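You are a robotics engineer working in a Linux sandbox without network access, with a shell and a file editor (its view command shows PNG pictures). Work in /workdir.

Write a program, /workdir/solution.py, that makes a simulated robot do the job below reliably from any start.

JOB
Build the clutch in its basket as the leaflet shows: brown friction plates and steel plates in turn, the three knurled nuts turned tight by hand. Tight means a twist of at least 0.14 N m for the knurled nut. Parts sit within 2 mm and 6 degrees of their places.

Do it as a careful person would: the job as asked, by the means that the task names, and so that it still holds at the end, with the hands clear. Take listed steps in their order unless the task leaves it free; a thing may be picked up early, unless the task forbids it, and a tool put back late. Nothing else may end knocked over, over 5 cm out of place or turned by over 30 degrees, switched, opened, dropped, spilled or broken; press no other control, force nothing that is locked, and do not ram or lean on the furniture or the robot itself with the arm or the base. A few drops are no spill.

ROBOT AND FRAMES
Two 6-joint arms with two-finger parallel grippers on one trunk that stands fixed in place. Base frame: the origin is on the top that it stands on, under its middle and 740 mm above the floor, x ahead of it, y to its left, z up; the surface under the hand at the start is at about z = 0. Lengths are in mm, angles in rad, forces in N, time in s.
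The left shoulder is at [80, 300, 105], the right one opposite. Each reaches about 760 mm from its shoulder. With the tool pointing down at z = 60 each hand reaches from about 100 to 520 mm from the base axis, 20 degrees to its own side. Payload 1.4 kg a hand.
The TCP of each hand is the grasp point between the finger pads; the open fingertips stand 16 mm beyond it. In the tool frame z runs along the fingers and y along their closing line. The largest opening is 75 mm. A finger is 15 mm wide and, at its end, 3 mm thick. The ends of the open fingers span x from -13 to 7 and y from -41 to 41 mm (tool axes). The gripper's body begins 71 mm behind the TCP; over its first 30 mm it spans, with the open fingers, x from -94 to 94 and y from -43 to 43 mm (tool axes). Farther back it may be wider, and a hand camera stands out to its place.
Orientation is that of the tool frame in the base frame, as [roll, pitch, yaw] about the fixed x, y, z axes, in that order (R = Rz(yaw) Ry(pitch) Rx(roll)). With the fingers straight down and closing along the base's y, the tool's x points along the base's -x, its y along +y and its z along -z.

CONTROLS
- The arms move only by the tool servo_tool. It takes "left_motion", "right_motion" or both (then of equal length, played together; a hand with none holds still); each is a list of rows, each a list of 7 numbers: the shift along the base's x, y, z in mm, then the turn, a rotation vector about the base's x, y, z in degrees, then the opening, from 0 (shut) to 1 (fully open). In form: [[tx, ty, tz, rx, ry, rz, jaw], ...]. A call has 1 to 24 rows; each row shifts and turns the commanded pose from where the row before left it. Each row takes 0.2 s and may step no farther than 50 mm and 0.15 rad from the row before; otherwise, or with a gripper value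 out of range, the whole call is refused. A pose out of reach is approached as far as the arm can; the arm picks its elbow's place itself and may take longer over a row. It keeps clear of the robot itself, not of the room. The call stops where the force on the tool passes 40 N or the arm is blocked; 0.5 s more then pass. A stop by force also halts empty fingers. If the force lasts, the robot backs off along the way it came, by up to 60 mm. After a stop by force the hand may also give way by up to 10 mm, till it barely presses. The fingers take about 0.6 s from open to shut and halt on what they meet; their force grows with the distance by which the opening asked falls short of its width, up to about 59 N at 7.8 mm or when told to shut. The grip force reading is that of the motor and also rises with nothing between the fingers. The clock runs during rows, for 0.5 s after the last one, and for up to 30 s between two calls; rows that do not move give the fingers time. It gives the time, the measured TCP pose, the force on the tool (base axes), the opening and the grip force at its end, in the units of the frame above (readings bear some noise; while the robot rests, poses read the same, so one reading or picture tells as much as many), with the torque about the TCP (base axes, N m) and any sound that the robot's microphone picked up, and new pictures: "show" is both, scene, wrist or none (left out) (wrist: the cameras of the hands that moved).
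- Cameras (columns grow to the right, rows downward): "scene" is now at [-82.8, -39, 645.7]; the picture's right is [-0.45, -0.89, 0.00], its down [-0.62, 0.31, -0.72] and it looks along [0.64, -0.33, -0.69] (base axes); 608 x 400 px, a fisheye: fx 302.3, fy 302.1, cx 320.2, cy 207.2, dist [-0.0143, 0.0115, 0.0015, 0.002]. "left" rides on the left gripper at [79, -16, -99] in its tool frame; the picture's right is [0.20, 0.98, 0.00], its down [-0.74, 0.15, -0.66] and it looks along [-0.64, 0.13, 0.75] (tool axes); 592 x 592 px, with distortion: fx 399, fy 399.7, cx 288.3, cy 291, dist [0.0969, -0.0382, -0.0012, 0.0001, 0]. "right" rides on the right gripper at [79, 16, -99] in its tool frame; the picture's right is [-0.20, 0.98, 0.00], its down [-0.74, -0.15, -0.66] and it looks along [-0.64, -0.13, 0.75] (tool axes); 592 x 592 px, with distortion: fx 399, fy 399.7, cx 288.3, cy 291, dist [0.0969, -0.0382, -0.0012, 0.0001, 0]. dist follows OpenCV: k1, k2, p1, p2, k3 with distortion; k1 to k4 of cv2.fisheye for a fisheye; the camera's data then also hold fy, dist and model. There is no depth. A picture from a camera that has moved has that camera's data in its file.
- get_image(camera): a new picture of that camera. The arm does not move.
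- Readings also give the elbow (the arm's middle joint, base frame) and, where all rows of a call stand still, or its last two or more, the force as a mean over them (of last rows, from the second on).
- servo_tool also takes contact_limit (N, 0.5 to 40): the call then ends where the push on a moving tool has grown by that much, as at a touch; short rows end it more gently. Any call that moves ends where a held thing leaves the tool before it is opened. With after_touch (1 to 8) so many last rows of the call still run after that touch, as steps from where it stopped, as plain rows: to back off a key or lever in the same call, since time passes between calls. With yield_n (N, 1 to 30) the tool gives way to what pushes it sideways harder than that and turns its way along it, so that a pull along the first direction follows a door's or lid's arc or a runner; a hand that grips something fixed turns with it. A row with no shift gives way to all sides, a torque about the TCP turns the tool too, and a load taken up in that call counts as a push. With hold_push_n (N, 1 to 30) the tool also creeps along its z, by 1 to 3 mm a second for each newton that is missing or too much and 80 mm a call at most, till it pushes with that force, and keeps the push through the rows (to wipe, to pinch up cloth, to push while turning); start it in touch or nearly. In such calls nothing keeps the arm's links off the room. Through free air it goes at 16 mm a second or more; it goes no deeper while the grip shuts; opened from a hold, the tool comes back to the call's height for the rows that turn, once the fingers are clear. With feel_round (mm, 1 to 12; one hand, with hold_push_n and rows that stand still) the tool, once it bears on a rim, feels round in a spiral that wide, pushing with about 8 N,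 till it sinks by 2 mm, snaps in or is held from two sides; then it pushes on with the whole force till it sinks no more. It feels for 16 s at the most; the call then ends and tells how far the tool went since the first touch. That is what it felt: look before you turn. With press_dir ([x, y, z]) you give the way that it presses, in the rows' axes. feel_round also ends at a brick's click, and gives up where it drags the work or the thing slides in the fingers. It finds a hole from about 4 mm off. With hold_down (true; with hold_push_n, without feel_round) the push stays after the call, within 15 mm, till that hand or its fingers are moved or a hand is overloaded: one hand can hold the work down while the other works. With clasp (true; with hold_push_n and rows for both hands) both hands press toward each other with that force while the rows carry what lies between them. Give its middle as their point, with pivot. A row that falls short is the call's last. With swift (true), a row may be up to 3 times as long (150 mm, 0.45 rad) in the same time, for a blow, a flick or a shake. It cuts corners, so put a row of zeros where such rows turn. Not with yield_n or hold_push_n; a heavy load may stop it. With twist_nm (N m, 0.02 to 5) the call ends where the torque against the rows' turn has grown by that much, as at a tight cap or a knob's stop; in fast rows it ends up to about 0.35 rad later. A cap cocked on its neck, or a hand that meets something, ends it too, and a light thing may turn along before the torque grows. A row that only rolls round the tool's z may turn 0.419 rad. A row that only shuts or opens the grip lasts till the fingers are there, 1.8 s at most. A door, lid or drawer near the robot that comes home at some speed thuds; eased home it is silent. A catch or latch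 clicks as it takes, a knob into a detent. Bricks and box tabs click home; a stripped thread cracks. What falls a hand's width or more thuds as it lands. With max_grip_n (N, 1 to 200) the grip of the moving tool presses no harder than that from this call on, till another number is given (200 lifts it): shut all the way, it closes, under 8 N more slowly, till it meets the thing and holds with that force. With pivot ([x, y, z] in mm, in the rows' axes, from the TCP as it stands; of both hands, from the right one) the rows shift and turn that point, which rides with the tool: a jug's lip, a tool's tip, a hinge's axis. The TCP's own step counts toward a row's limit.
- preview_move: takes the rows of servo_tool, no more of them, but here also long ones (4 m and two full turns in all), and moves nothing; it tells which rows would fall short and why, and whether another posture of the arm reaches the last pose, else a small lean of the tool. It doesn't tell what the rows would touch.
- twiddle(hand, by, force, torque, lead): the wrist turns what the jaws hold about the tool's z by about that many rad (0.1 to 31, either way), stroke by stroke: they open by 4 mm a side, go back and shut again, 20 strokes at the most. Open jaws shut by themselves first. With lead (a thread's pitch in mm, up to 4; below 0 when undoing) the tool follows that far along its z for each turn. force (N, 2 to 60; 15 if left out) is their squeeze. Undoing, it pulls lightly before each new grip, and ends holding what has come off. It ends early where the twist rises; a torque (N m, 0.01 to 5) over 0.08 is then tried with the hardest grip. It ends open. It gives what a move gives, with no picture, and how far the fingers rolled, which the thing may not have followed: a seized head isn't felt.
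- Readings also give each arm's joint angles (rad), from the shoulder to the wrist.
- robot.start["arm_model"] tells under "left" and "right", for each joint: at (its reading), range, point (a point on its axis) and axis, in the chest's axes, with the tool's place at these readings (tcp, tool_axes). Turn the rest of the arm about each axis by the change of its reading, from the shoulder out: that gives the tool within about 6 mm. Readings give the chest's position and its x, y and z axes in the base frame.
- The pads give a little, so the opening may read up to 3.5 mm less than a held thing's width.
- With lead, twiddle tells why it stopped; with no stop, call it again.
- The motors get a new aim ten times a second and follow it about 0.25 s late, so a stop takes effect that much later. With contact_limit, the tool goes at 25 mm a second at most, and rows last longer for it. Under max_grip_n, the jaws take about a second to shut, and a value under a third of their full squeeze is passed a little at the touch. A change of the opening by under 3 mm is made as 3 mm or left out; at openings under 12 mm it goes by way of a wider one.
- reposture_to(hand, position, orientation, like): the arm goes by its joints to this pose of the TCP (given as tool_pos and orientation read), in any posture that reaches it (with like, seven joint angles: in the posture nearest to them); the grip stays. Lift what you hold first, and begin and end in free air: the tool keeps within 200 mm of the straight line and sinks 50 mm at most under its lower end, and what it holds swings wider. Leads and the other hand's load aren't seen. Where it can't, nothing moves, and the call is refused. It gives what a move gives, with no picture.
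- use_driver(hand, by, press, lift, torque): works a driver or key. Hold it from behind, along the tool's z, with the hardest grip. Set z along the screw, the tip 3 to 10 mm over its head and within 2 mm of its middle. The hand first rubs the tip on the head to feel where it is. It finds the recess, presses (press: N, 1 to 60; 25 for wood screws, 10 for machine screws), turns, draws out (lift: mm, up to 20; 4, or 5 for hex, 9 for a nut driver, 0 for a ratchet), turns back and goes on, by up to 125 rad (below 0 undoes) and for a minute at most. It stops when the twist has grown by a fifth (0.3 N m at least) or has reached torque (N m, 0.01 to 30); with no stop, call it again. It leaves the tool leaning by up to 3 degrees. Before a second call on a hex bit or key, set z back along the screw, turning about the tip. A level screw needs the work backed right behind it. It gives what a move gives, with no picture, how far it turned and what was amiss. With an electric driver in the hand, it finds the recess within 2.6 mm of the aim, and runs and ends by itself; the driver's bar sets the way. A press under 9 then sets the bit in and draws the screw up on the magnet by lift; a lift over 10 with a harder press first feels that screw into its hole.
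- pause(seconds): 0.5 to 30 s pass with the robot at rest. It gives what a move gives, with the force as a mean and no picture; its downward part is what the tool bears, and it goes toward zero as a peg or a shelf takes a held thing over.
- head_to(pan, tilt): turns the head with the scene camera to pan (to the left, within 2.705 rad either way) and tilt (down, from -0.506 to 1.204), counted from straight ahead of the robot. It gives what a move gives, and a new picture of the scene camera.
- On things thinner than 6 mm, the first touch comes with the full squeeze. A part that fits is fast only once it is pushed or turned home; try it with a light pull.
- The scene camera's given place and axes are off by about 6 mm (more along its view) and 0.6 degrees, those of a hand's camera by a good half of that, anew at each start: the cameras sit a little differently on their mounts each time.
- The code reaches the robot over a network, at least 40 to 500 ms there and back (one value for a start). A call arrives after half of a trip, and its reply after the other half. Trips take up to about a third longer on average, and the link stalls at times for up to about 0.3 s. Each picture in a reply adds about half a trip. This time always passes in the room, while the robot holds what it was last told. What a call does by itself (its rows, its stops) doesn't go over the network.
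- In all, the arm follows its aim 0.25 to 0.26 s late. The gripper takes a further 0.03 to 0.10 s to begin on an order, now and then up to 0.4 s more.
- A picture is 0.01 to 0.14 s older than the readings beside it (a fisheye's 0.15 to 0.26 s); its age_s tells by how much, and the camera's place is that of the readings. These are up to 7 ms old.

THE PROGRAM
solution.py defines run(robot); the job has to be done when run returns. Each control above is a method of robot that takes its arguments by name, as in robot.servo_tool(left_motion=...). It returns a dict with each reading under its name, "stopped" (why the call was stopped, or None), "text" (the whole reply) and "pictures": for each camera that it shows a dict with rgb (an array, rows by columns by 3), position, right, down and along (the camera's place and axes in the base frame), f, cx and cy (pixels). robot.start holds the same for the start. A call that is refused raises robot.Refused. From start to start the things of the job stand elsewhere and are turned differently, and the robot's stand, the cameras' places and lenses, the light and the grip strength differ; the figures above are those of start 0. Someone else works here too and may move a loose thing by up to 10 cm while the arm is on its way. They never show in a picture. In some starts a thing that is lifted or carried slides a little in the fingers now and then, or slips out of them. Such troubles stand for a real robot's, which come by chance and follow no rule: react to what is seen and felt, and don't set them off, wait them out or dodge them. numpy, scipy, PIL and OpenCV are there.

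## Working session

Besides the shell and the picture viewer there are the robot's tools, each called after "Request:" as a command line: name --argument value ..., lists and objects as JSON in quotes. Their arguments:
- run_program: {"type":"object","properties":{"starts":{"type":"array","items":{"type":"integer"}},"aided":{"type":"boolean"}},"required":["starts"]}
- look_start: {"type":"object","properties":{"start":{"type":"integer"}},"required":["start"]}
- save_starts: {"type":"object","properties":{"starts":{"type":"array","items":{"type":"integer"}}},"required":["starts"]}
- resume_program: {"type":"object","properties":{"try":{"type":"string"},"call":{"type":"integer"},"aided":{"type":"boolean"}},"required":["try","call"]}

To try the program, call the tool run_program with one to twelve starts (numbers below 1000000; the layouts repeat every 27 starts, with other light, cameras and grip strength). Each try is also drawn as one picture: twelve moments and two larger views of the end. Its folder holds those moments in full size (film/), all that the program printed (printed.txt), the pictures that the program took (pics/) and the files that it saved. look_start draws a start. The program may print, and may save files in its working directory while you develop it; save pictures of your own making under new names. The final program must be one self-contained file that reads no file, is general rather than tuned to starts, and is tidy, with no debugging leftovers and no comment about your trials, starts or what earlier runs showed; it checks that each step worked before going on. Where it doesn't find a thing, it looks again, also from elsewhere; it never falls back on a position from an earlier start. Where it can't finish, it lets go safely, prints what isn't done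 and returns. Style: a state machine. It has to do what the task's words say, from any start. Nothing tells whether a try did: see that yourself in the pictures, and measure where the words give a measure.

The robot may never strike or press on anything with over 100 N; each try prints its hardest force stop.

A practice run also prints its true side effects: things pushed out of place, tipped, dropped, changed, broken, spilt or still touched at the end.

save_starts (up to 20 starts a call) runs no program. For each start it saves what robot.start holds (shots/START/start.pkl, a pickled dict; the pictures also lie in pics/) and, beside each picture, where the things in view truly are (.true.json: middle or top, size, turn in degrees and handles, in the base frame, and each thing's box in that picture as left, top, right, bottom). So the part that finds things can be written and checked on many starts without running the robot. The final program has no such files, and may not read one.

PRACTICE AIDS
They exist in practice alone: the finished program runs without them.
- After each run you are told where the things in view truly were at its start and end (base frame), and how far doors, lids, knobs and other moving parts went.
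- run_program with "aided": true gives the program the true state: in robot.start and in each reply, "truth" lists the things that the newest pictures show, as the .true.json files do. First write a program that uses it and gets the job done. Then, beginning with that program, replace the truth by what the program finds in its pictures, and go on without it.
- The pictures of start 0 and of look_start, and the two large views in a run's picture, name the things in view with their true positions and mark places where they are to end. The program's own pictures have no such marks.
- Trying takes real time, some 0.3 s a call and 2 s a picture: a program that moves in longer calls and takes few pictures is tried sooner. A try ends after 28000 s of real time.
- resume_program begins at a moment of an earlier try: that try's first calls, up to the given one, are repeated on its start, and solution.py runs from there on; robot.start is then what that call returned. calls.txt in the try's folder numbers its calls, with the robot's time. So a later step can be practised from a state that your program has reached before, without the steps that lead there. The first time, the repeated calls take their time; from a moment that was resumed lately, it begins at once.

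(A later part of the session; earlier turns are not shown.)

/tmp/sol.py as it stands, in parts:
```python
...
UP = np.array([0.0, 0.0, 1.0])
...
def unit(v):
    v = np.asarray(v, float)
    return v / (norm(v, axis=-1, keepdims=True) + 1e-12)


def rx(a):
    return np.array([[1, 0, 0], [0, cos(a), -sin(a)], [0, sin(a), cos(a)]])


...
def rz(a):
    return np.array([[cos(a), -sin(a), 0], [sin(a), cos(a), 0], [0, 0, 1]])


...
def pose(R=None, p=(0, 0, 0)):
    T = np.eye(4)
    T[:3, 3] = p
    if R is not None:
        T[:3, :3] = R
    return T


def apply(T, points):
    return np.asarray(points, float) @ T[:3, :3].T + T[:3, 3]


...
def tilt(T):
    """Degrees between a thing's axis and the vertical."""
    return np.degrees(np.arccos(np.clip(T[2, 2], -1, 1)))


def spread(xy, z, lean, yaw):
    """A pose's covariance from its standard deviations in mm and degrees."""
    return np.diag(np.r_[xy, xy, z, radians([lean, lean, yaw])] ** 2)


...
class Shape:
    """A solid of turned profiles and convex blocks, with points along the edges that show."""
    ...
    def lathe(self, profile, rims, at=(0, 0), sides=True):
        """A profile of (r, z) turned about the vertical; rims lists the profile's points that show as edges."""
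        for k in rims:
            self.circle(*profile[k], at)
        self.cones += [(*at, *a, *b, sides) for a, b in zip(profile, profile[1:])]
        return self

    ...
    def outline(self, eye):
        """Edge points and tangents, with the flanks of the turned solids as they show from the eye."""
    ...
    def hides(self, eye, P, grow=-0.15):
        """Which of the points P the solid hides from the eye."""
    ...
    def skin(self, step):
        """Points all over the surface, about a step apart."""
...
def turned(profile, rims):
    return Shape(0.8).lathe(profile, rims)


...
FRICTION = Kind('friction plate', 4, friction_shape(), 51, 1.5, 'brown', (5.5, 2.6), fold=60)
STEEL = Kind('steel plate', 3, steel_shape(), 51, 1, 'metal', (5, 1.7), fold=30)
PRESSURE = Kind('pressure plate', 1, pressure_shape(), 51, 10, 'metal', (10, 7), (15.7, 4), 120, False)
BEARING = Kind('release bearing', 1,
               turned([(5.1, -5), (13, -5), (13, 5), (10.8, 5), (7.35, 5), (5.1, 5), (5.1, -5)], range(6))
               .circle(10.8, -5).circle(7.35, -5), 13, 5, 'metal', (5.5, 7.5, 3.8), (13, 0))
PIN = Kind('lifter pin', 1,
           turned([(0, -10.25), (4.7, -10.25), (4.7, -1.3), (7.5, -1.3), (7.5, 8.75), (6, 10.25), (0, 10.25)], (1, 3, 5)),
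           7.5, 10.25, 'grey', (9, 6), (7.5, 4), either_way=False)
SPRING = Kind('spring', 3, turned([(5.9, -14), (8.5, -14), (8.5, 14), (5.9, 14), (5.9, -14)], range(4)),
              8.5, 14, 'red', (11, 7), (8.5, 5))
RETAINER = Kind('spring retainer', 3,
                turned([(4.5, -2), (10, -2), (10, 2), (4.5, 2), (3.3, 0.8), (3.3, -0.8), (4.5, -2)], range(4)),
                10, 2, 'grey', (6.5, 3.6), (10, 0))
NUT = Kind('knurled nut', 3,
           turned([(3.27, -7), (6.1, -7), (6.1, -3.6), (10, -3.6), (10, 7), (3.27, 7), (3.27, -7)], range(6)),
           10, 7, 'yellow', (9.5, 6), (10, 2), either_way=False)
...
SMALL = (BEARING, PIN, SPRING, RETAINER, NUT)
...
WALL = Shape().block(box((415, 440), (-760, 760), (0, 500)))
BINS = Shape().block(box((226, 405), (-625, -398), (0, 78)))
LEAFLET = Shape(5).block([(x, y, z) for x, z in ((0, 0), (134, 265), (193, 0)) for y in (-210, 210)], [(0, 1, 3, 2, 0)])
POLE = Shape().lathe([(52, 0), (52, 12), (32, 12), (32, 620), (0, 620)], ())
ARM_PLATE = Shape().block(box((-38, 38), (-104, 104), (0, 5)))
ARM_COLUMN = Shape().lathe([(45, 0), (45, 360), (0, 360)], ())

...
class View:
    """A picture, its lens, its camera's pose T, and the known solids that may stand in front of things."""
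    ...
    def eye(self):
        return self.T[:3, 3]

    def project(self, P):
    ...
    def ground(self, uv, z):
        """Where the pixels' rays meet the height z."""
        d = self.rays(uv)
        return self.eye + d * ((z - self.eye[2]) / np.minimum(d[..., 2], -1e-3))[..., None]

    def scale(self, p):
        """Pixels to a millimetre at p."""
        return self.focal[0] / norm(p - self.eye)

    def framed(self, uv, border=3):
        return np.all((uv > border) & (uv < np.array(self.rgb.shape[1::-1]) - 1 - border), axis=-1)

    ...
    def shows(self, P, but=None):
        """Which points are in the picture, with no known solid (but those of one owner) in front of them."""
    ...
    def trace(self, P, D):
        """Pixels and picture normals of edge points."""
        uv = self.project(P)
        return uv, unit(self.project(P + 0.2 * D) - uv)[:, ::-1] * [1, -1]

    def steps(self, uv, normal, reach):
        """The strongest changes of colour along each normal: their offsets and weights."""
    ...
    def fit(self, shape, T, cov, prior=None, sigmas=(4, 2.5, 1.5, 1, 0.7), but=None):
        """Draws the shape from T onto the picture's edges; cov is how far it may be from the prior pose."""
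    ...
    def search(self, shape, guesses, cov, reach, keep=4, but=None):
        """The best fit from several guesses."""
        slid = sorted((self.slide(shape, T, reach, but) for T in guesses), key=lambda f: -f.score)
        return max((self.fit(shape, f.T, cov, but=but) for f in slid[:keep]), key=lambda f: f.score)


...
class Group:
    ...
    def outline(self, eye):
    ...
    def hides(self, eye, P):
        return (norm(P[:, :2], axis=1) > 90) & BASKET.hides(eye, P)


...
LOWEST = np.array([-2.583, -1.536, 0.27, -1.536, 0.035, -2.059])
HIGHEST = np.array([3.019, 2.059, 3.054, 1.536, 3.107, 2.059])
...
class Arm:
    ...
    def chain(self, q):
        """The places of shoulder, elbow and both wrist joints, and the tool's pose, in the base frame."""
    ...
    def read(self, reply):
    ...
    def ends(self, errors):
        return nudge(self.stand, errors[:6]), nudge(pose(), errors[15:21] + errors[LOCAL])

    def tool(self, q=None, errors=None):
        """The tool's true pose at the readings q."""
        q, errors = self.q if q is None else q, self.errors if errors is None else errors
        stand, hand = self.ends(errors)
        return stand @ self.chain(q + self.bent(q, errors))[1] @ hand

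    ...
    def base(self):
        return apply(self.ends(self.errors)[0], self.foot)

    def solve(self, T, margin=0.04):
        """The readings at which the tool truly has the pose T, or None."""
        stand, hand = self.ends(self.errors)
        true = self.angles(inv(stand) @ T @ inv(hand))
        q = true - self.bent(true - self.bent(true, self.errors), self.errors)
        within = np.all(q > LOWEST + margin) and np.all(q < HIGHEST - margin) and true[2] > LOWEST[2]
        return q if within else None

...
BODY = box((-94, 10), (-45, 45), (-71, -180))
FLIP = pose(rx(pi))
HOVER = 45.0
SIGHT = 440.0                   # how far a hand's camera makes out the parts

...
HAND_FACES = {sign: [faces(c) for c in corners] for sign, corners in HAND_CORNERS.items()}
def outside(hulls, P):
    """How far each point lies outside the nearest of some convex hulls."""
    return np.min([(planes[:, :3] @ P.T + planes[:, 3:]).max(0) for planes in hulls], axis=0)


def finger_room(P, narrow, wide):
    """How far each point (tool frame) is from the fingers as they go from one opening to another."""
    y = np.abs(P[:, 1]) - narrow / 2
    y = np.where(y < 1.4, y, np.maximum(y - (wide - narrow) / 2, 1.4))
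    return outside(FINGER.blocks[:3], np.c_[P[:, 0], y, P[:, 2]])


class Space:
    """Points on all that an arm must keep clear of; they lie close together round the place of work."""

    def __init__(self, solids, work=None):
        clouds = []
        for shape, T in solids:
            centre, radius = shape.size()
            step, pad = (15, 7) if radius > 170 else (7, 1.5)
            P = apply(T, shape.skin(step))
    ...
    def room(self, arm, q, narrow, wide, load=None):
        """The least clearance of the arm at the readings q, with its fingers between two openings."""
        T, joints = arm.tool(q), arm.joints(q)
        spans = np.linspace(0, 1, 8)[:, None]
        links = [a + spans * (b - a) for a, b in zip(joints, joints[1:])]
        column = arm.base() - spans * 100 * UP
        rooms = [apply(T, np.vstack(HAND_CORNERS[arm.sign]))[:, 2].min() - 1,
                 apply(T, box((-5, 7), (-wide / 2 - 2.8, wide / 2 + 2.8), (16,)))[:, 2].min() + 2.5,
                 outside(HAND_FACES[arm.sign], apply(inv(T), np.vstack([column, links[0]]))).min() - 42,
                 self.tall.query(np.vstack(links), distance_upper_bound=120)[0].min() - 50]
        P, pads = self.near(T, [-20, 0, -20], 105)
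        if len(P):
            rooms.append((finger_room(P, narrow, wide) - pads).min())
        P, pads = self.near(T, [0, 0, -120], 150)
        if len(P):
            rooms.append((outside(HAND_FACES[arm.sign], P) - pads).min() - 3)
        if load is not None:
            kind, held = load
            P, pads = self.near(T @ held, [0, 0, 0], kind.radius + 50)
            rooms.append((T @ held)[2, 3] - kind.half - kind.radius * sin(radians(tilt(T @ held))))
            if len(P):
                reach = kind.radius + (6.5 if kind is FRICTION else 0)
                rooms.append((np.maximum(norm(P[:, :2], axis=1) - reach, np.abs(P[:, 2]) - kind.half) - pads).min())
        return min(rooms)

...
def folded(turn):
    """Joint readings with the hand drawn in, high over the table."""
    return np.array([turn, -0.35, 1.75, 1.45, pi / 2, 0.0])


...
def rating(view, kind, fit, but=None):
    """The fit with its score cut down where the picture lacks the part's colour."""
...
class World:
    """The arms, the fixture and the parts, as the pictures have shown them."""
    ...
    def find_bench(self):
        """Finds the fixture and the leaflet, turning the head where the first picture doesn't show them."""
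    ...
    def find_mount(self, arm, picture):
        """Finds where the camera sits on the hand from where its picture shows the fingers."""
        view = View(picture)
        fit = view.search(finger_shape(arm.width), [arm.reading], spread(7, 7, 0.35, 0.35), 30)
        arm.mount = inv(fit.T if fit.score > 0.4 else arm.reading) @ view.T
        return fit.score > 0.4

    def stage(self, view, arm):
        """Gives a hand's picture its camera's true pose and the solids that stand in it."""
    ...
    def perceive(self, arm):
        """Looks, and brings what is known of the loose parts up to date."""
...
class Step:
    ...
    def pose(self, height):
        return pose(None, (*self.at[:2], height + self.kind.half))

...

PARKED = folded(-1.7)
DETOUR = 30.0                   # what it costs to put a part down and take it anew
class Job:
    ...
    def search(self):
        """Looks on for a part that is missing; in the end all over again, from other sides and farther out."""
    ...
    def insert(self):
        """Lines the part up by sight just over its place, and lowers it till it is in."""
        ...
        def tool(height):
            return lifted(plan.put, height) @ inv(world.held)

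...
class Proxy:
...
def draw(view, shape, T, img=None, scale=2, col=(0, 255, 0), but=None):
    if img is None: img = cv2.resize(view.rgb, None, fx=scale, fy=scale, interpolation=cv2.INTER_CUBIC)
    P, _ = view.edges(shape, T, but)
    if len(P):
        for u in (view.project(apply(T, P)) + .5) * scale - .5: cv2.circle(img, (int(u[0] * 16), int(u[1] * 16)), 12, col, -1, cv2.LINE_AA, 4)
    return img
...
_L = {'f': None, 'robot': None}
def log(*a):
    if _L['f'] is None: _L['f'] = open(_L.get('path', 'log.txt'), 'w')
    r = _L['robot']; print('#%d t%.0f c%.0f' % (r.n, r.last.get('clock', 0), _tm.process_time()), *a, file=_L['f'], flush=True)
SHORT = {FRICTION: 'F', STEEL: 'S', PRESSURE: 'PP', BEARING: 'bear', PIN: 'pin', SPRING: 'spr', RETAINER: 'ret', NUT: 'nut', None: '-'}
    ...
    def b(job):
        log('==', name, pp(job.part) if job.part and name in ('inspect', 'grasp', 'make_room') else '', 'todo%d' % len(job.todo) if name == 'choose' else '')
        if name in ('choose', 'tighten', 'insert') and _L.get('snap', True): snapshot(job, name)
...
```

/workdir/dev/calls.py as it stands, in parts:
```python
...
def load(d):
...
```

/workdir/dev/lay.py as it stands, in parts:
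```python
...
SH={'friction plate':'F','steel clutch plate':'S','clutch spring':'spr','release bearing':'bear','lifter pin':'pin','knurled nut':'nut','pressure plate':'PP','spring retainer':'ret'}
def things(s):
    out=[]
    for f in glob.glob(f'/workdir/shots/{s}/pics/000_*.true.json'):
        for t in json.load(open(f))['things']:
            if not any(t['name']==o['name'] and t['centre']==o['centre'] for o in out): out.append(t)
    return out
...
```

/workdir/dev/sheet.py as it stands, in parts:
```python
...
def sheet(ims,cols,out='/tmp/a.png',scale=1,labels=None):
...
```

```bash
cd /workdir; cat > dev/stagecache.py <<'E'
"""Replays runs' pictures through World.look and caches the staged views: /tmp/views/<run>.pkl"""
import sys,pickle,os; sys.path.insert(0,'/workdir/dev')
from sol import *
from calls import load
os.makedirs('/tmp/views',exist_ok=True)
for run in sys.argv[1:]:
    c=load(run)
    class R:
        start=c[0][2]
        def servo_tool(s,**k): return cur
    w=World(R());w.find_bench();out=[]
    for a in w.arms: w.find_mount(a,R.start['pictures'][a.hand])
    for i,(n,k,r) in enumerate(c):
        if not i or n!='servo_tool' or not isinstance(r,dict): continue
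        a=w.right if 'right_motion' in k else w.left
        if not r.get('pictures'): a.read(r);continue
        cur=r;v=w.look(a);out.append(dict(i=i,hand=a.hand,pic=r['pictures'][a.hand],tool=a.tool(),mount=a.mount,width=a.width))
    pickle.dump(dict(views=out,start={k:v for k,v in R.start.items() if k!='pictures'},stand=w.right.stand,leaflet=w.furniture[3][1],kit=w.right.ends(w.right.errors)[0]),open(f'/tmp/views/{run}.pkl','wb'))
E
cat > dev/ptest.py <<'E'
import sys,pickle,os,time; sys.path.insert(0,'/workdir/dev')
import soldev as S; from soldev import *
from lay import things,SH
from sheet import sheet
KN={v:k for k,v in SHORT.items()}
BASK={0:(290,-200),22:(290,-200),26:(290,-200),13:(290,-150),18:(290,-150),20:(290,-150),6:(290,-300)}
EXTRA={0:[('nut',526,-416,7)],12:[('pin',350,-508,10)],16:[('nut',658,-358,7)],19:[('nut',474,-114,7)],23:[('pin',421,-533,10)],14:[('bear',310,-507,5)],8:[('S',180,-405,13)]}
def truth(n):
    n%=27;rot_=n in(4,5,7,10,14,15,16,19,24);K=inv(pose(rz(pi/4),(417,-219,0)) if rot_ else pose(None,(*BASK.get(n,(290,-100)),0)))
    T=[(SH[t['name']],apply(K,t['centre']),t['tilt']) for t in things(n) if t['name'] in SH]+[(e[0],apply(K,e[1:]),0) for e in EXTRA.get(n,[])]
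    return [t for t in T if t[0]!='ret']+[('ret',np.array([135,y,22.]),0) for y in(115,165,215)]
def setup(run):
    d=pickle.load(open(f'/tmp/views/{run}.pkl','rb'))
    class R: start=d['start'];n=0;last={}
    S._L.update(robot=R,path='/tmp/pt_%s.txt'%run,f=None);w=World(R);st=d['stand']
    w.furniture=[(WALL,pose()),(BINS,pose()),(POLE,st),(LEAFLET,d['leaflet'])]
    for a in w.arms: a.stand=st;w.furniture.append((ARM_PLATE,st@pose(None,a.foot*[1,1,0])))
    def use(v):
        a=w.right if v['hand']=='right' else w.left;a.mount=v['mount'];a.width=v['width'];a.tool=lambda *x,**k:v['tool'];R.n=v['i']
        def look(arm): view=View(v['pic']);w.stage(view,arm);return view
        w.look=look;return a
    return w,d['views'],use
COL={FRICTION:(0,255,0),STEEL:(0,255,0),PRESSURE:(0,255,255),BEARING:(255,0,255),PIN:(255,128,0),RETAINER:(0,128,255),NUT:(0,0,255),SPRING:(0,255,0)}
def picture(w,view,scale=1):
    img=cv2.resize(view.rgb,None,fx=scale,fy=scale,interpolation=cv2.INTER_CUBIC)
    for p in w.parts:
        if view.framed(view.project(p.p),-60): draw(view,p.kind.shape,p.T,img,scale,COL[p.kind],p)
    return img[::-1,::-1]
def compare(w,n):
    T=truth(n);left=list(w.parts);miss=[];bad=[]
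    for k,p,t in T:
        m=min((q for q in left if SHORT[q.kind]==k),key=lambda q:norm(q.p-p),default=None)
        if m is None or norm(m.p-p)>15: miss.append('%s(%d,%d,%d t%d)'%(k,*p,t));continue
        left.remove(m);tt=tilt(m.T);f=lambda a:min(a,180-a) if m.kind.either_way else a
        if norm(m.p-p)>3.5 or abs(f(tt)-f(t))>8: bad.append('%s(%d,%d,%d t%d) off %s t%d'%(k,*p,t,(m.p-p).round(0),tt))
    return 'MISS '+' '.join(miss)+' | BAD '+' '.join(bad)+' | EXTRA '+' '.join(SHORT[q.kind]+'(%d,%d,%d t%d)'%(*q.p,tilt(q.T)) for q in left)
def test(run,keep=False):
    w,views,use=setup(run);ims=[];t=time.process_time();V=[]
    for v in views[3:]:
        view=w.perceive(use(v));V.append(view)
        if keep: ims.append(picture(w,view))
    n=int(run.split('start')[1]);print(n,'%.1fs/pic'%((time.process_time()-t)/len(V)),compare(w,n),flush=True)
    return w,V,ims,views[3:]
if __name__=='__main__':
    for n in sys.argv[1:]: test(n if 'start' in n else f'012_start{n}')
E
python - <<'E'
s=open('/workdir/src/e_plan.py').read()
s=s.replace('''        spans = np.linspace(0, 1, 8)[:, None]
        links = [a + spans * (b - a) for a, b in zip(joints, joints[1:])]
        column = arm.base() - spans * 100 * UP
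        rooms''','''        if meets_itself(arm, q):
            return -50.0
        links = [a + SPANS * (b - a) for a, b in zip(joints, joints[1:])]
        rooms''')
s=s.replace('''                 outside(HAND_FACES[arm.sign], apply(inv(T), np.vstack([column, links[0]]))).min() - 42,
''','')
s=s.replace('''class Space:''','''def meets_itself(arm, q):
    """Whether the arm is at the end of a joint's range, or its hand too near its own foot or upper arm."""
    joints, T = arm.chain(q)
    if np.any(q < LOWEST - 0.01) or np.any(q > HIGHEST + 0.01) or (joints[3] - arm.foot) @ rz(arm.sign * q[0])[:, 0] < 75:
        return True
    if norm((T[:3, 3] - arm.foot)[:2]) > 250:
        return False
    foot, upper_arm = (apply(inv(T), P) for P in (arm.foot - SPANS * 105 * UP, joints[0] + SPANS * (joints[1] - joints[0])))
    body, camera = ([planes] for planes in HAND_FACES[arm.sign])
    gaps = (outside(body, np.vstack([foot, upper_arm])).min() - 65, outside(camera, foot).min() - 46,
            outside(camera, upper_arm).min() - 30, finger_room(foot, 60, 60).min() - 60)
    return min(gaps) < 0


class Space:''')
s=s.replace("FLIP = pose(rx(pi))\n","FLIP = pose(rx(pi))\nSPANS = np.linspace(0, 1, 10)[:, None]\n")
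open('/workdir/src/e_plan.py','w').write(s)
s=open('/workdir/src/h_job.py').read()
s=s.replace("PARKED = folded(-1.7)","PARKED = np.array([-1.7, 0.05, 1.5, 1.45, pi / 2, 0.0])")
open('/workdir/src/h_job.py','w').write(s)
s=open('/workdir/src/b_shapes.py').read()
s=s.replace("ARM_COLUMN = Shape().lathe([(45, 0), (45, 360), (0, 360)], ())","ARM_COLUMN = Shape().lathe([(45, 0), (45, 70), (68, 140), (68, 420), (0, 420)], ())")
open('/workdir/src/b_shapes.py','w').write(s)
E
./build.sh; cd runs; L=$(ls -d 012_*); cd ..; (python dev/stagecache.py $(echo $L | cut -d' ' -f1-6) & python dev/stagecache.py $(echo $L | cut -d' ' -f7-12); wait); ls /tmp/views | wc -l
cat > /tmp/t2.py <<'E'
import sys; sys.path.insert(0,'/workdir/dev')
from ptest import *
w,V,ims,vs=test(f'012_start{sys.argv[1]}',True)
sel=[int(a) for a in sys.argv[2:]] or range(len(ims))
sheet([ims[k] for k in sel][:12],4,scale=.72,labels=[f'{k} #{vs[k]["i"]}' for k in sel])
E
python /tmp/t2.py 8
```

```text
12
8 2.5s/pic MISS F(-110,-165,14 t0) nut(48,-146,12 t38) nut(103,-195,9 t39) | BAD bear(191,-258,5 t180) off [ 4.  2. -5.] t1 pin(188,-189,10 t0) off [ 3. -2. -3.] t4 spr(145,429,14 t0) off [ 5. 12. -7.] t2 spr(232,262,14 t0) off [ 6.  3. -5.] t1 spr(143,62,14 t0) off [ 5.  5. -7.] t0 nut(191,18,7 t0) off [ 4.  3. -5.] t1 ret(135,115,22 t0) off [ 4.  6. -7.] t1 ret(135,165,22 t0) off [ 6.  4. -8.] t1 ret(135,215,22 t0) off [11.  5. -6.] t6 | EXTRA PP(268,-185,17 t11) pin(-11,-252,10 t39) ret(196,-258,1 t3) PP(258,49,10 t24) bear(-156,-137,12 t76) PP(-193,631,29 t15) PP(427,409,5 t21) S(-386,-582,26 t33) bear(-120,-217,13 t82) bear(-347,-368,14 t43)
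```

View /tmp/a.png

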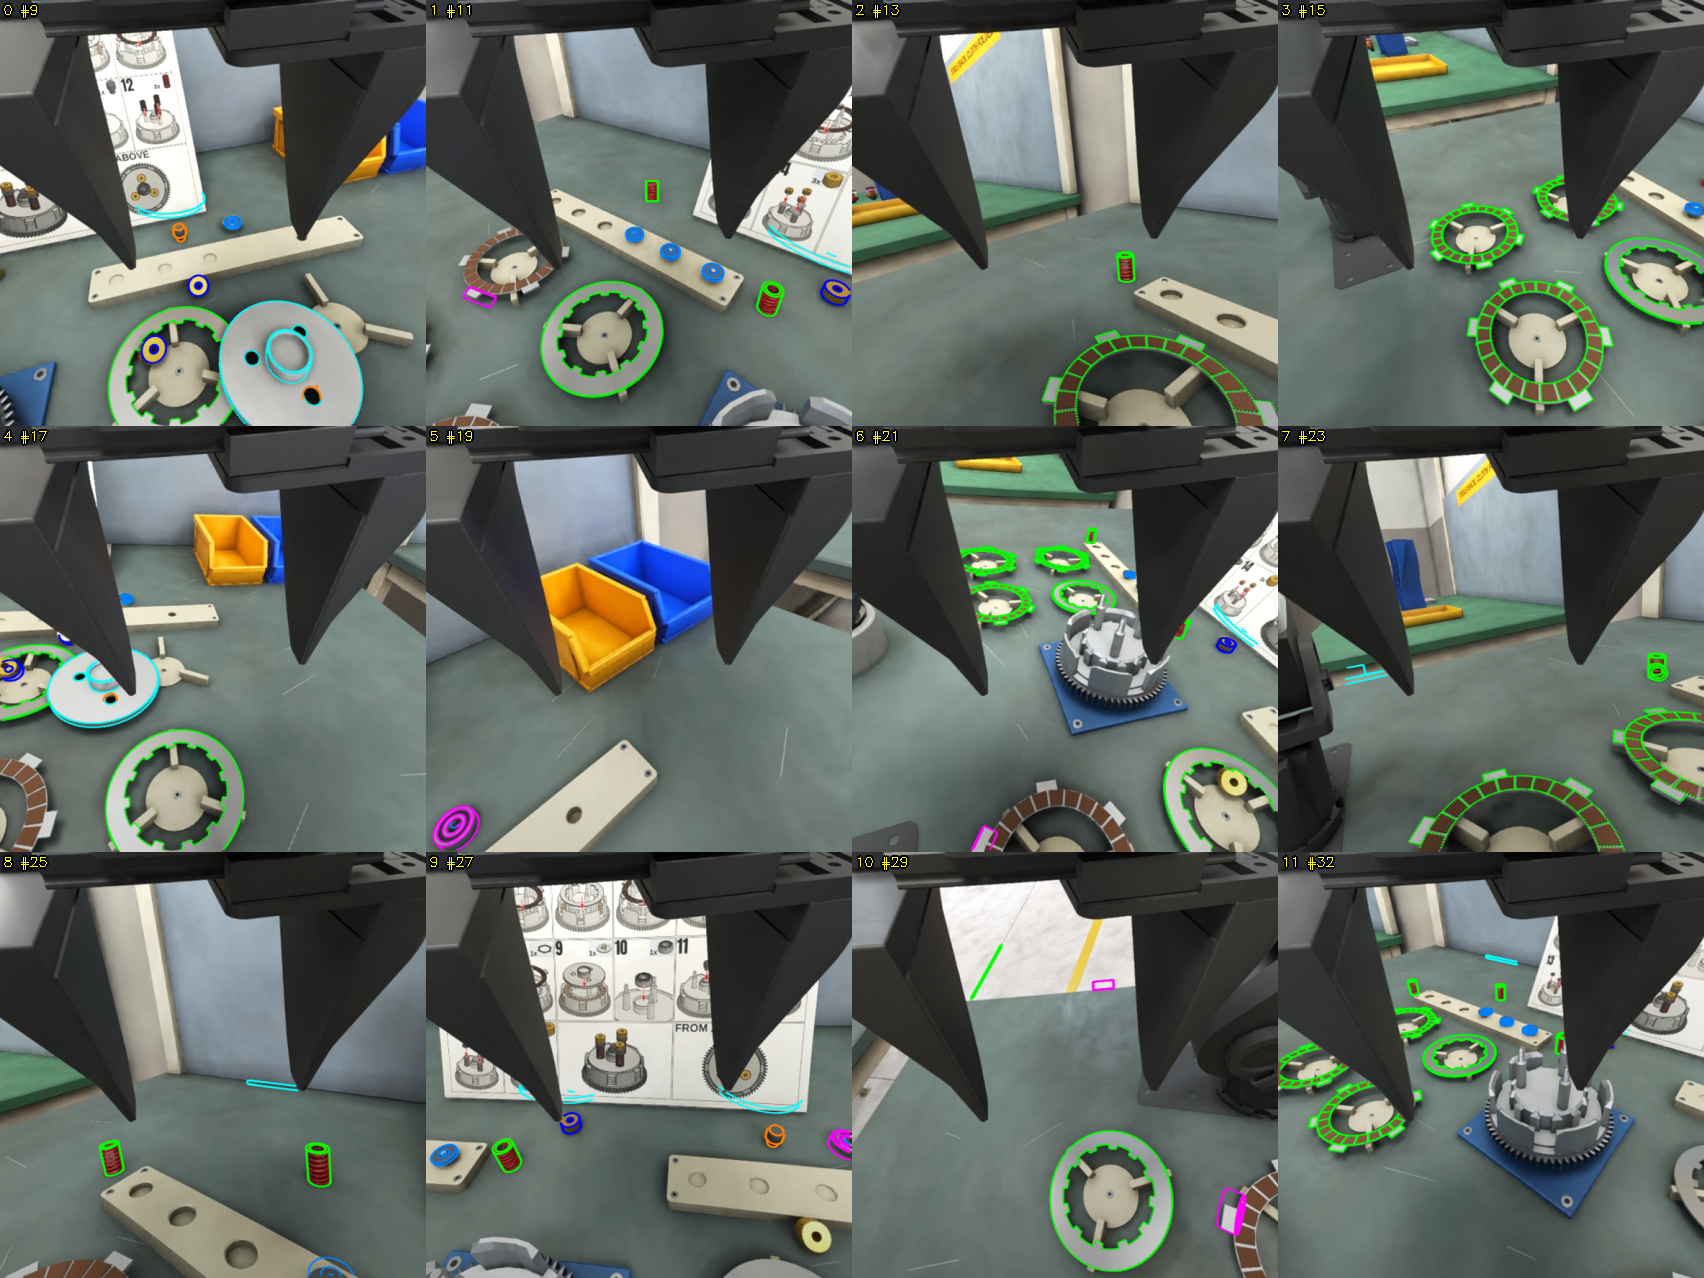

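```bash
cd /workdir; python dev/stagecache.py 009_start1; cat > /tmp/t3.py <<'E'
import sys,glob; sys.path.insert(0,'/workdir/dev')
from ptest import *
res={}
for f in sorted(glob.glob('/tmp/views/*.pkl')):
    run=f.split('/')[-1][:-4];n=int(run.split('start')[1]);w,views,use=setup(run)
    T=[(KN[k],p) for k,p,t in truth(n) if (t==0 or t==180) and KN[k] in SMALL]
    for v in views:
        a=use(v);view=w.look(a)
        for k,p in T:
            p=p.copy();p[2]={PIN:10.25}.get(k,p[2]);D=norm(p-view.eye)
            if D>400 or view.shows(apply(pose(None,p),k.shape.skin(4))).mean()<.97: continue
            best=None
            for R in([np.eye(3),rx(pi)] if k is PIN else [np.eye(3)]):
                f=rating(view,k,view.search(k.shape,[pose(R,p)],spread(30,30,.2,1),8))
                if best is None or f.score>best.score: best=f
            f=best
            if f.score>.35:
                r=unit(p-view.eye);d=f.T[:3,3]-p;q=view.ground(view.project(f.T[:3,3]),p[2])-p
                res.setdefault(SHORT[k],[]).append((D,100*(d@r)/D,f.score,norm(q),q@unit(r*[1,1,0]),tilt(f.T)))
for k,A in res.items():
    A=np.array(A)
    for lo,hi in((0,220),(220,300),(300,400)):
        B=A[(A[:,0]>lo)&(A[:,0]<=hi)]
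        if len(B): print(k,lo,hi,len(B),'range%% med %.1f sd %.1f score p10 %.2f med %.2f  ground err %.1f along %.1f flipped %.2f'%(np.median(B[:,1]),B[:,1].std(),np.percentile(B[:,2],10),np.median(B[:,2]),np.median(B[:,3]),np.median(B[:,4]),(B[:,5]>90).mean()))
E
python /tmp/t3.py
```

```text
spr 220 300 21 range% med 3.7 sd 3.1 score p10 0.61 med 0.67  ground err 0.8 along 0.5 flipped 0.00
spr 300 400 54 range% med 5.1 sd 3.7 score p10 0.60 med 0.65  ground err 0.6 along 0.3 flipped 0.00
nut 0 220 1 range% med 2.8 sd 0.0 score p10 0.68 med 0.68  ground err 0.9 along 0.8 flipped 0.00
nut 220 300 12 range% med 3.9 sd 0.9 score p10 0.62 med 0.68  ground err 0.7 along -0.3 flipped 0.00
nut 300 400 56 range% med 3.8 sd 0.9 score p10 0.63 med 0.67  ground err 0.5 along -0.1 flipped 0.00
ret 0 220 3 range% med 2.0 sd 0.1 score p10 0.56 med 0.58  ground err 0.2 along 0.1 flipped 0.00
ret 220 300 12 range% med 2.3 sd 0.5 score p10 0.56 med 0.59  ground err 0.3 along -0.3 flipped 0.00
ret 300 400 50 range% med 2.2 sd 3.2 score p10 0.48 med 0.59  ground err 0.4 along -0.3 flipped 0.00
bear 220 300 2 range% med 9.8 sd 7.9 score p10 0.55 med 0.60  ground err 1.3 along 1.1 flipped 0.00
bear 300 400 7 range% med 1.6 sd 2.3 score p10 0.64 med 0.66  ground err 0.7 along -0.7 flipped 0.00
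pin 220 300 2 range% med 3.2 sd 1.0 score p10 0.63 med 0.67  ground err 0.6 along 0.5 flipped 0.00
pin 300 400 7 range% med 3.3 sd 1.0 score p10 0.53 med 0.58  ground err 0.6 along 0.5 flipped 0.00
```

```bash
cd /workdir; cat dev/m_small.py | head -40; python - <<'E'
import pickle
for d in('005_start1','006_start1','007_start1','008_start9'):
    L=pickle.load(open(f'/workdir/runs/{d}/log.pkl','rb'));print(d,[(e['tag'],e['h'][0]) for e in L if e['r'].get('pictures')])
E
```

```text
exec(open('/workdir/dev/m_plates.py').read())
from kin import *
L9=pickle.load(open('/workdir/runs/008_start9/log.pkl','rb'));L6=pickle.load(open('/workdir/runs/006_start1/log.pkl','rb'));L5=L
def VV(L,k): return View(L[k]['g']['pictures'][L[k]['h']])
def init(v,S,c,Rs,reach=70):
    m=darkmask(v);m[:300]=False;best=[]
    for R in Rs:
      for dz in(-10,0,10):
        T=nudge(inv(pose(v.R,v.p))@pose(R,c),np.r_[0,0,dz,0,0,0]);best.append(slide(v,S,T,reach,mask=m,blur=1.5))
    best.sort(key=lambda b:-b[0])
    T,sc,n=max((fit(v,S,b[1],mask=m,sigmas=(4,3,2.5,2,1.5,1,.7),info=np.diag([1e-2]*3+[20]*3)) for b in best[:6]),key=lambda b:b[1]);print(round(sc,2),n,end='; ');return v,T,m
ims=[]
def go(b,p,A,free=None,half=60):
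    p,Ts=measure(b,p,[a[0] for a in A],[a[1] for a in A],masks=[a[2] for a in A],free=free,sigmas=(2.5,2,2,1.5,1.5,1,1,.7,.7),posefix=[.05]*3+[100]*3)
    for a,T in list(zip(A,Ts))[:3]:
        u=a[0].pix(T[:3,3]).astype(int);sc=150/half
        i=np.pad(draw(a[0],b(p),T,mask=a[2],scale=sc),((400,400),(400,400),(0,0)));x,y=(u*sc).astype(int)+400
        ims.append(i[y-150:y+150,x-150:x+150][::-1,::-1])
    return p
def nut(p): return Shape(.8).lathe([(p['h'],-7),(p['c'],-7),(p['c'],p['z']),(10,p['z']),(10,7),(p['h'],7),(p['h'],-7)])
Rs=[rz(np.radians(a))@ry(np.pi/2) for a in range(0,360,15)]
A=[init(VV(L9,k),nut(dict(h=3,c=6.5,z=-3)),(390,-276,10),Rs,50) for k in(1,3,2)]+[init(VV(L6,2),nut(dict(h=3,c=6.5,z=-3)),(433,-170,7),[np.eye(3)])]
go(nut,dict(h=3,c=6.5,z=-3),A,half=45)
def pin(p): return Shape(.8).lathe([(0,-10),(p['s'],-10),(p['s'],p['z0']),(7.5,p['z0']),(7.5,p['z1']),(p['t'],10.5),(0,10.5)],rims=(1,3,5))
pp=dict(s=4.6,z0=-1.5,z1=7.5,t=6)
A=[init(VV(L6,k),pin(pp),(422,-124,10),[ry(.07)]) for k in(2,1)];go(pin,pp,A,half=45)
def bear(p): return Shape(.8).lathe([(p['b'],-5),(13,-5),(13,5),(p['o'],5),(p['i'],5),(p['b'],5),(p['b'],-5)])
pb=dict(b=5,o=11,i=7.3);Rs=[rz(np.radians(a))@ry(.9) for a in range(0,360,20)]
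A=[init(VV(L6,k),bear(pb),(329,-207,13),Rs) for k in(4,5)]+[init(VV(L9,9),bear(pb),(404,-56,5),[np.eye(3)])];go(bear,pb,A,half=50)
def spr(p): return Shape(.8).lathe([(p['i'],-14),(p['o'],-14),(p['o'],14),(p['i'],14),(p['i'],-14)],rims=(1,2,3))
A=[init(VV(L6,3),spr(dict(i=5.7,o=8.5)),(408,-48,14),[np.eye(3)])];go(spr,dict(i=5.7,o=8.5),A,['i'],half=50)
def ret(p): return Shape(.8).lathe([(p['i'],-2),(10,-2),(10,2),(p['c'],2),(p['i'],1),(p['i'],-2)],rims=(1,2,3))
A=[init(VV(L5,21),ret(dict(i=3.3,c=4.5)),c,[np.eye(3)],25) for c in((425,65,22),(425,115,22))];go(ret,dict(i=3.3,c=4.5),A,['c'],half=50)
pq=dict(pz=-4,pb=15.5,pi=13.2,pf=4,ph=5.8,pa=0,pR=26.5)
Rs=[rot([x,y,0])@rz(np.radians(a)) for a in range(0,120,15) for x,y in((0,0),(.17,0),(-.17,0),(0,.17),(0,-.17))]
A=[init(VV(L9,k),press(pq),(272,-346,19),Rs,50) for k in(5,4,6)]+[init(VV(L5,k),press(pq),(320,-481,17),Rs) for k in(15,16)];go(press,pq,A,[k for k in pq if k!='pa'],half=130)
sheet(ims,6)
005_start1 []
006_start1 []Traceback (most recent call last):
  File "<stdin>", line 3, in <module>
KeyError: 'h'
```

```bash
cd /workdir; cat > /tmp/t4.py <<'E'
import sys,glob; sys.path.insert(0,'/workdir/dev')
from ptest import *
C={}
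for f in sorted(glob.glob('/tmp/views/*.pkl')):
    run=f.split('/')[-1][:-4];n=int(run.split('start')[1]);w,views,use=setup(run)
    T=[(KN[k],p) for k,p,t in truth(n) if (t==0 or t==180) and KN[k] in SMALL]
    for v in views:
        a=use(v);view=w.look(a)
        for k,p in T:
            p=p.copy();p[2]={PIN:10.25}.get(k,p[2]);D=norm(p-view.eye)
            if D>380 or view.shows(apply(pose(None,p),k.shape.skin(4))).mean()<.97: continue
            f=rating(view,k,view.search(k.shape,[pose(None,p)],spread(3,.05,.2,1),8))
            if f.score<.4: continue
            u=view.project(f.T[:3,3]).astype(int);x0,y0=np.maximum(u-70,0)
            pic=dict(v['pic']);pic['rgb']=view.rgb[y0:y0+140,x0:x0+140].copy();pic['cx']-=x0;pic['cy']-=y0
            C.setdefault(SHORT[k],[]).append((D,pic,view.T,f.T))
pickle.dump(C,open('/tmp/crops.pkl','wb'))
ims=[]
for k,L in C.items():
    L.sort(key=lambda e:e[0])
    for D,pic,Tc,T in L[:3]:
        v=View(pic);v.T=Tc;s=7;u=(v.project(T[:3,3])*s).astype(int);h=int(19*v.scale(T[:3,3])*s)
        for im in (cv2.resize(v.rgb,None,fx=s,fy=s,interpolation=cv2.INTER_CUBIC),draw(v,KN[k].shape,T,scale=s)):
            im=np.pad(im,((400,400),(400,400),(0,0)))[u[1]+400-h:u[1]+400+h,u[0]+400-h:u[0]+400+h];ims.append(cv2.resize(im,(260,260),interpolation=cv2.INTER_AREA)[::-1,::-1])
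sheet(ims,6)
E
python /tmp/t4.py
```

```text
(no output)
```

View /tmp/a.png

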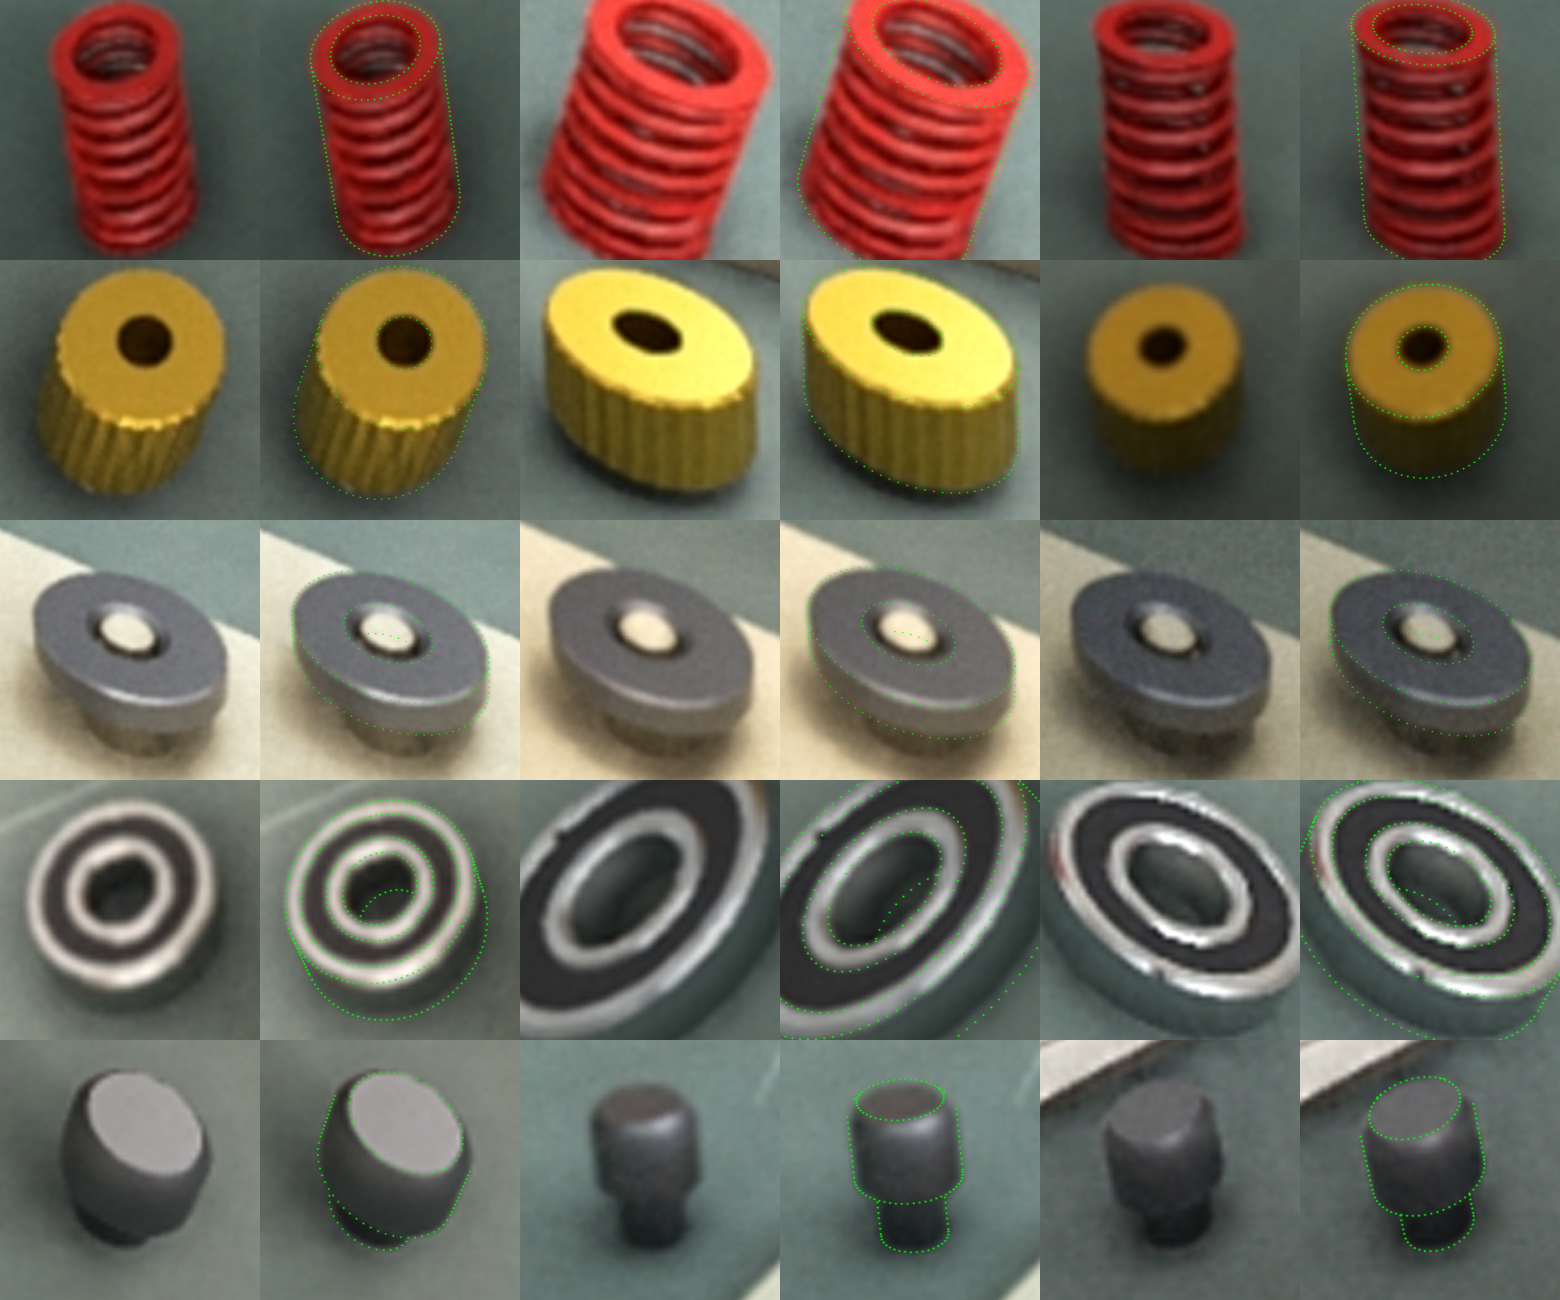

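```bash
cd /workdir; cat > dev/dims.py <<'E'
import sys,pickle; sys.path.insert(0,'/workdir/dev')
from sol import *
np.set_printoptions(precision=2,suppress=True,linewidth=170)
M={'spr':(lambda ri,rt,rf,rb:turned([(ri,-14),(rb,-14),(rf,-13),(rf,13),(rt,14),(ri,14),(ri,-14)],(0,1,4,5)),[5.9,8.4,8.2,8.3]),
 'nut':(lambda h,rt,rf,rb,zb:turned([(h,-7),(6.1,-7),(6.1,zb),(rb,zb),(rf,zb+.6),(rf,6.4),(rt,7),(h,7),(h,-7)],(0,1,2,3,6,7)),[3.27,9.7,9.8,9.7,-3.6]),
 'ret':(lambda h,rt,rf,rb:turned([(h,-2),(rb,-2),(rf,-1.6),(rf,1.6),(rt,2),(h,2),(3.3,.8),(3.3,-.8),(h,-2)],(0,1,4,5)),[4.3,9.8,9.9,9.8]),
 'bear':(lambda h,a,b,rt,rb:turned([(h,-5),(rb,-5),(13,-4.4),(13,4.4),(rt,5),(a,5),(b,5),(h,5),(h,-5)],(0,1,4,5,6,7)),[5.1,10.8,7.35,12.8,12.6]),
 'pin':(lambda s,zb,rf,zt,rt,top:turned([(0,-10.25),(s,-10.25),(s,zb),(rf,zb),(rf,zt),(rt,top),(0,top)],(1,3,5)),[4.7,-1.3,7.4,8.75,6,10.25])}
def views(L):
    out=[]
    for D,pic,Tc,T in L: v=View(pic);v.T=Tc;out.append([v,T])
    return out
def tune(make,p,V,cov=spread(3,.01,.05,1),rounds=5):
    p=np.array(p,float);p0=p.copy()
    for it in range(rounds):
        s=make(*p);ds=[make(*(p+1e-4*e)) for e in np.eye(len(p))];H=np.eye(len(p))*8;g=-8*(p-p0)
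        for e in V:
            v,T=e;f=v.fit(s,T,cov,sigmas=(1.5,1,.7));e[1]=T=f.T
            if f.score<.45: continue
            eye=apply(inv(T),v.eye);P,D=s.outline(eye);k=(norm(np.cross(unit(P-eye),D),axis=1)>.3)&~s.hides(eye,P)&v.shows(apply(T,P))
            O=[d.outline(eye)[0] for d in ds]
            if any(o.shape!=P.shape for o in O): continue
            X=apply(T,P[k]);uv,n=v.trace(X,D[k]@T[:3,:3].T);at,st=v.steps(uv,n,3);pull=st*np.exp(-.5*(at/.9)**2);tot=pull.sum(1);w=tot/(tot+.25);r=(pull*at).sum(1)/(tot+1e-9)
            J=np.stack([((v.project(apply(T,o[k]))-uv)*n).sum(1)*1e4 for o in O]+[((v.project(X+1e-4*e_)-uv)*n).sum(1)*1e4 for e_ in np.eye(3)[:2]],1)
            A=J.T@(J*w[:,None]);b=J.T@(w*r);m=len(p);K=A[:m,m:]@inv(A[m:,m:]);H=H+A[:m,:m]-K@A[m:,:m];g=g+b[:m]-K@b[m:]
        p=p+np.linalg.solve(H,g)
    return p
def bias(s,V):
    r=[]
    for v,T in V:
        f=v.fit(s,T,spread(30,30,.2,1),sigmas=(1.5,1,1,.7,.7));r.append((100*(f.T[:3,3]-T[:3,3])@unit(T[:3,3]-v.eye)/norm(T[:3,3]-v.eye),f.score))
    r=np.array(r);return 'range%% %.2f mad %.2f score %.2f'%(np.median(r[:,0]),np.median(abs(r[:,0]-np.median(r[:,0]))),np.median(r[:,1]))
if __name__=='__main__':
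    C=pickle.load(open('/tmp/crops.pkl','rb'))
    for k,(make,p) in M.items():
        V=views(sorted(C[k],key=lambda e:e[0])[:35]);p=tune(make,p,V);print(k,len(V),p,bias(make(*p),V))
E
python dev/dims.py
```

```text
spr 35 [5.6  8.26 7.88 7.93] range% 0.20 mad 0.72 score 0.69
nut 35 [ 2.98  9.61  9.83  9.4  -3.4 ] range% -0.04 mad 0.55 score 0.70
ret 35 [4.06 9.94 9.82 9.27] range% 0.01 mad 0.33 score 0.61
bear 8 [ 4.91 10.58  7.29 12.92 12.28] range% 0.08 mad 0.42 score 0.69
pin 7 [ 4.54 -1.37  7.38  8.75  5.91  9.56] range% -0.08 mad 0.41 score 0.60
```

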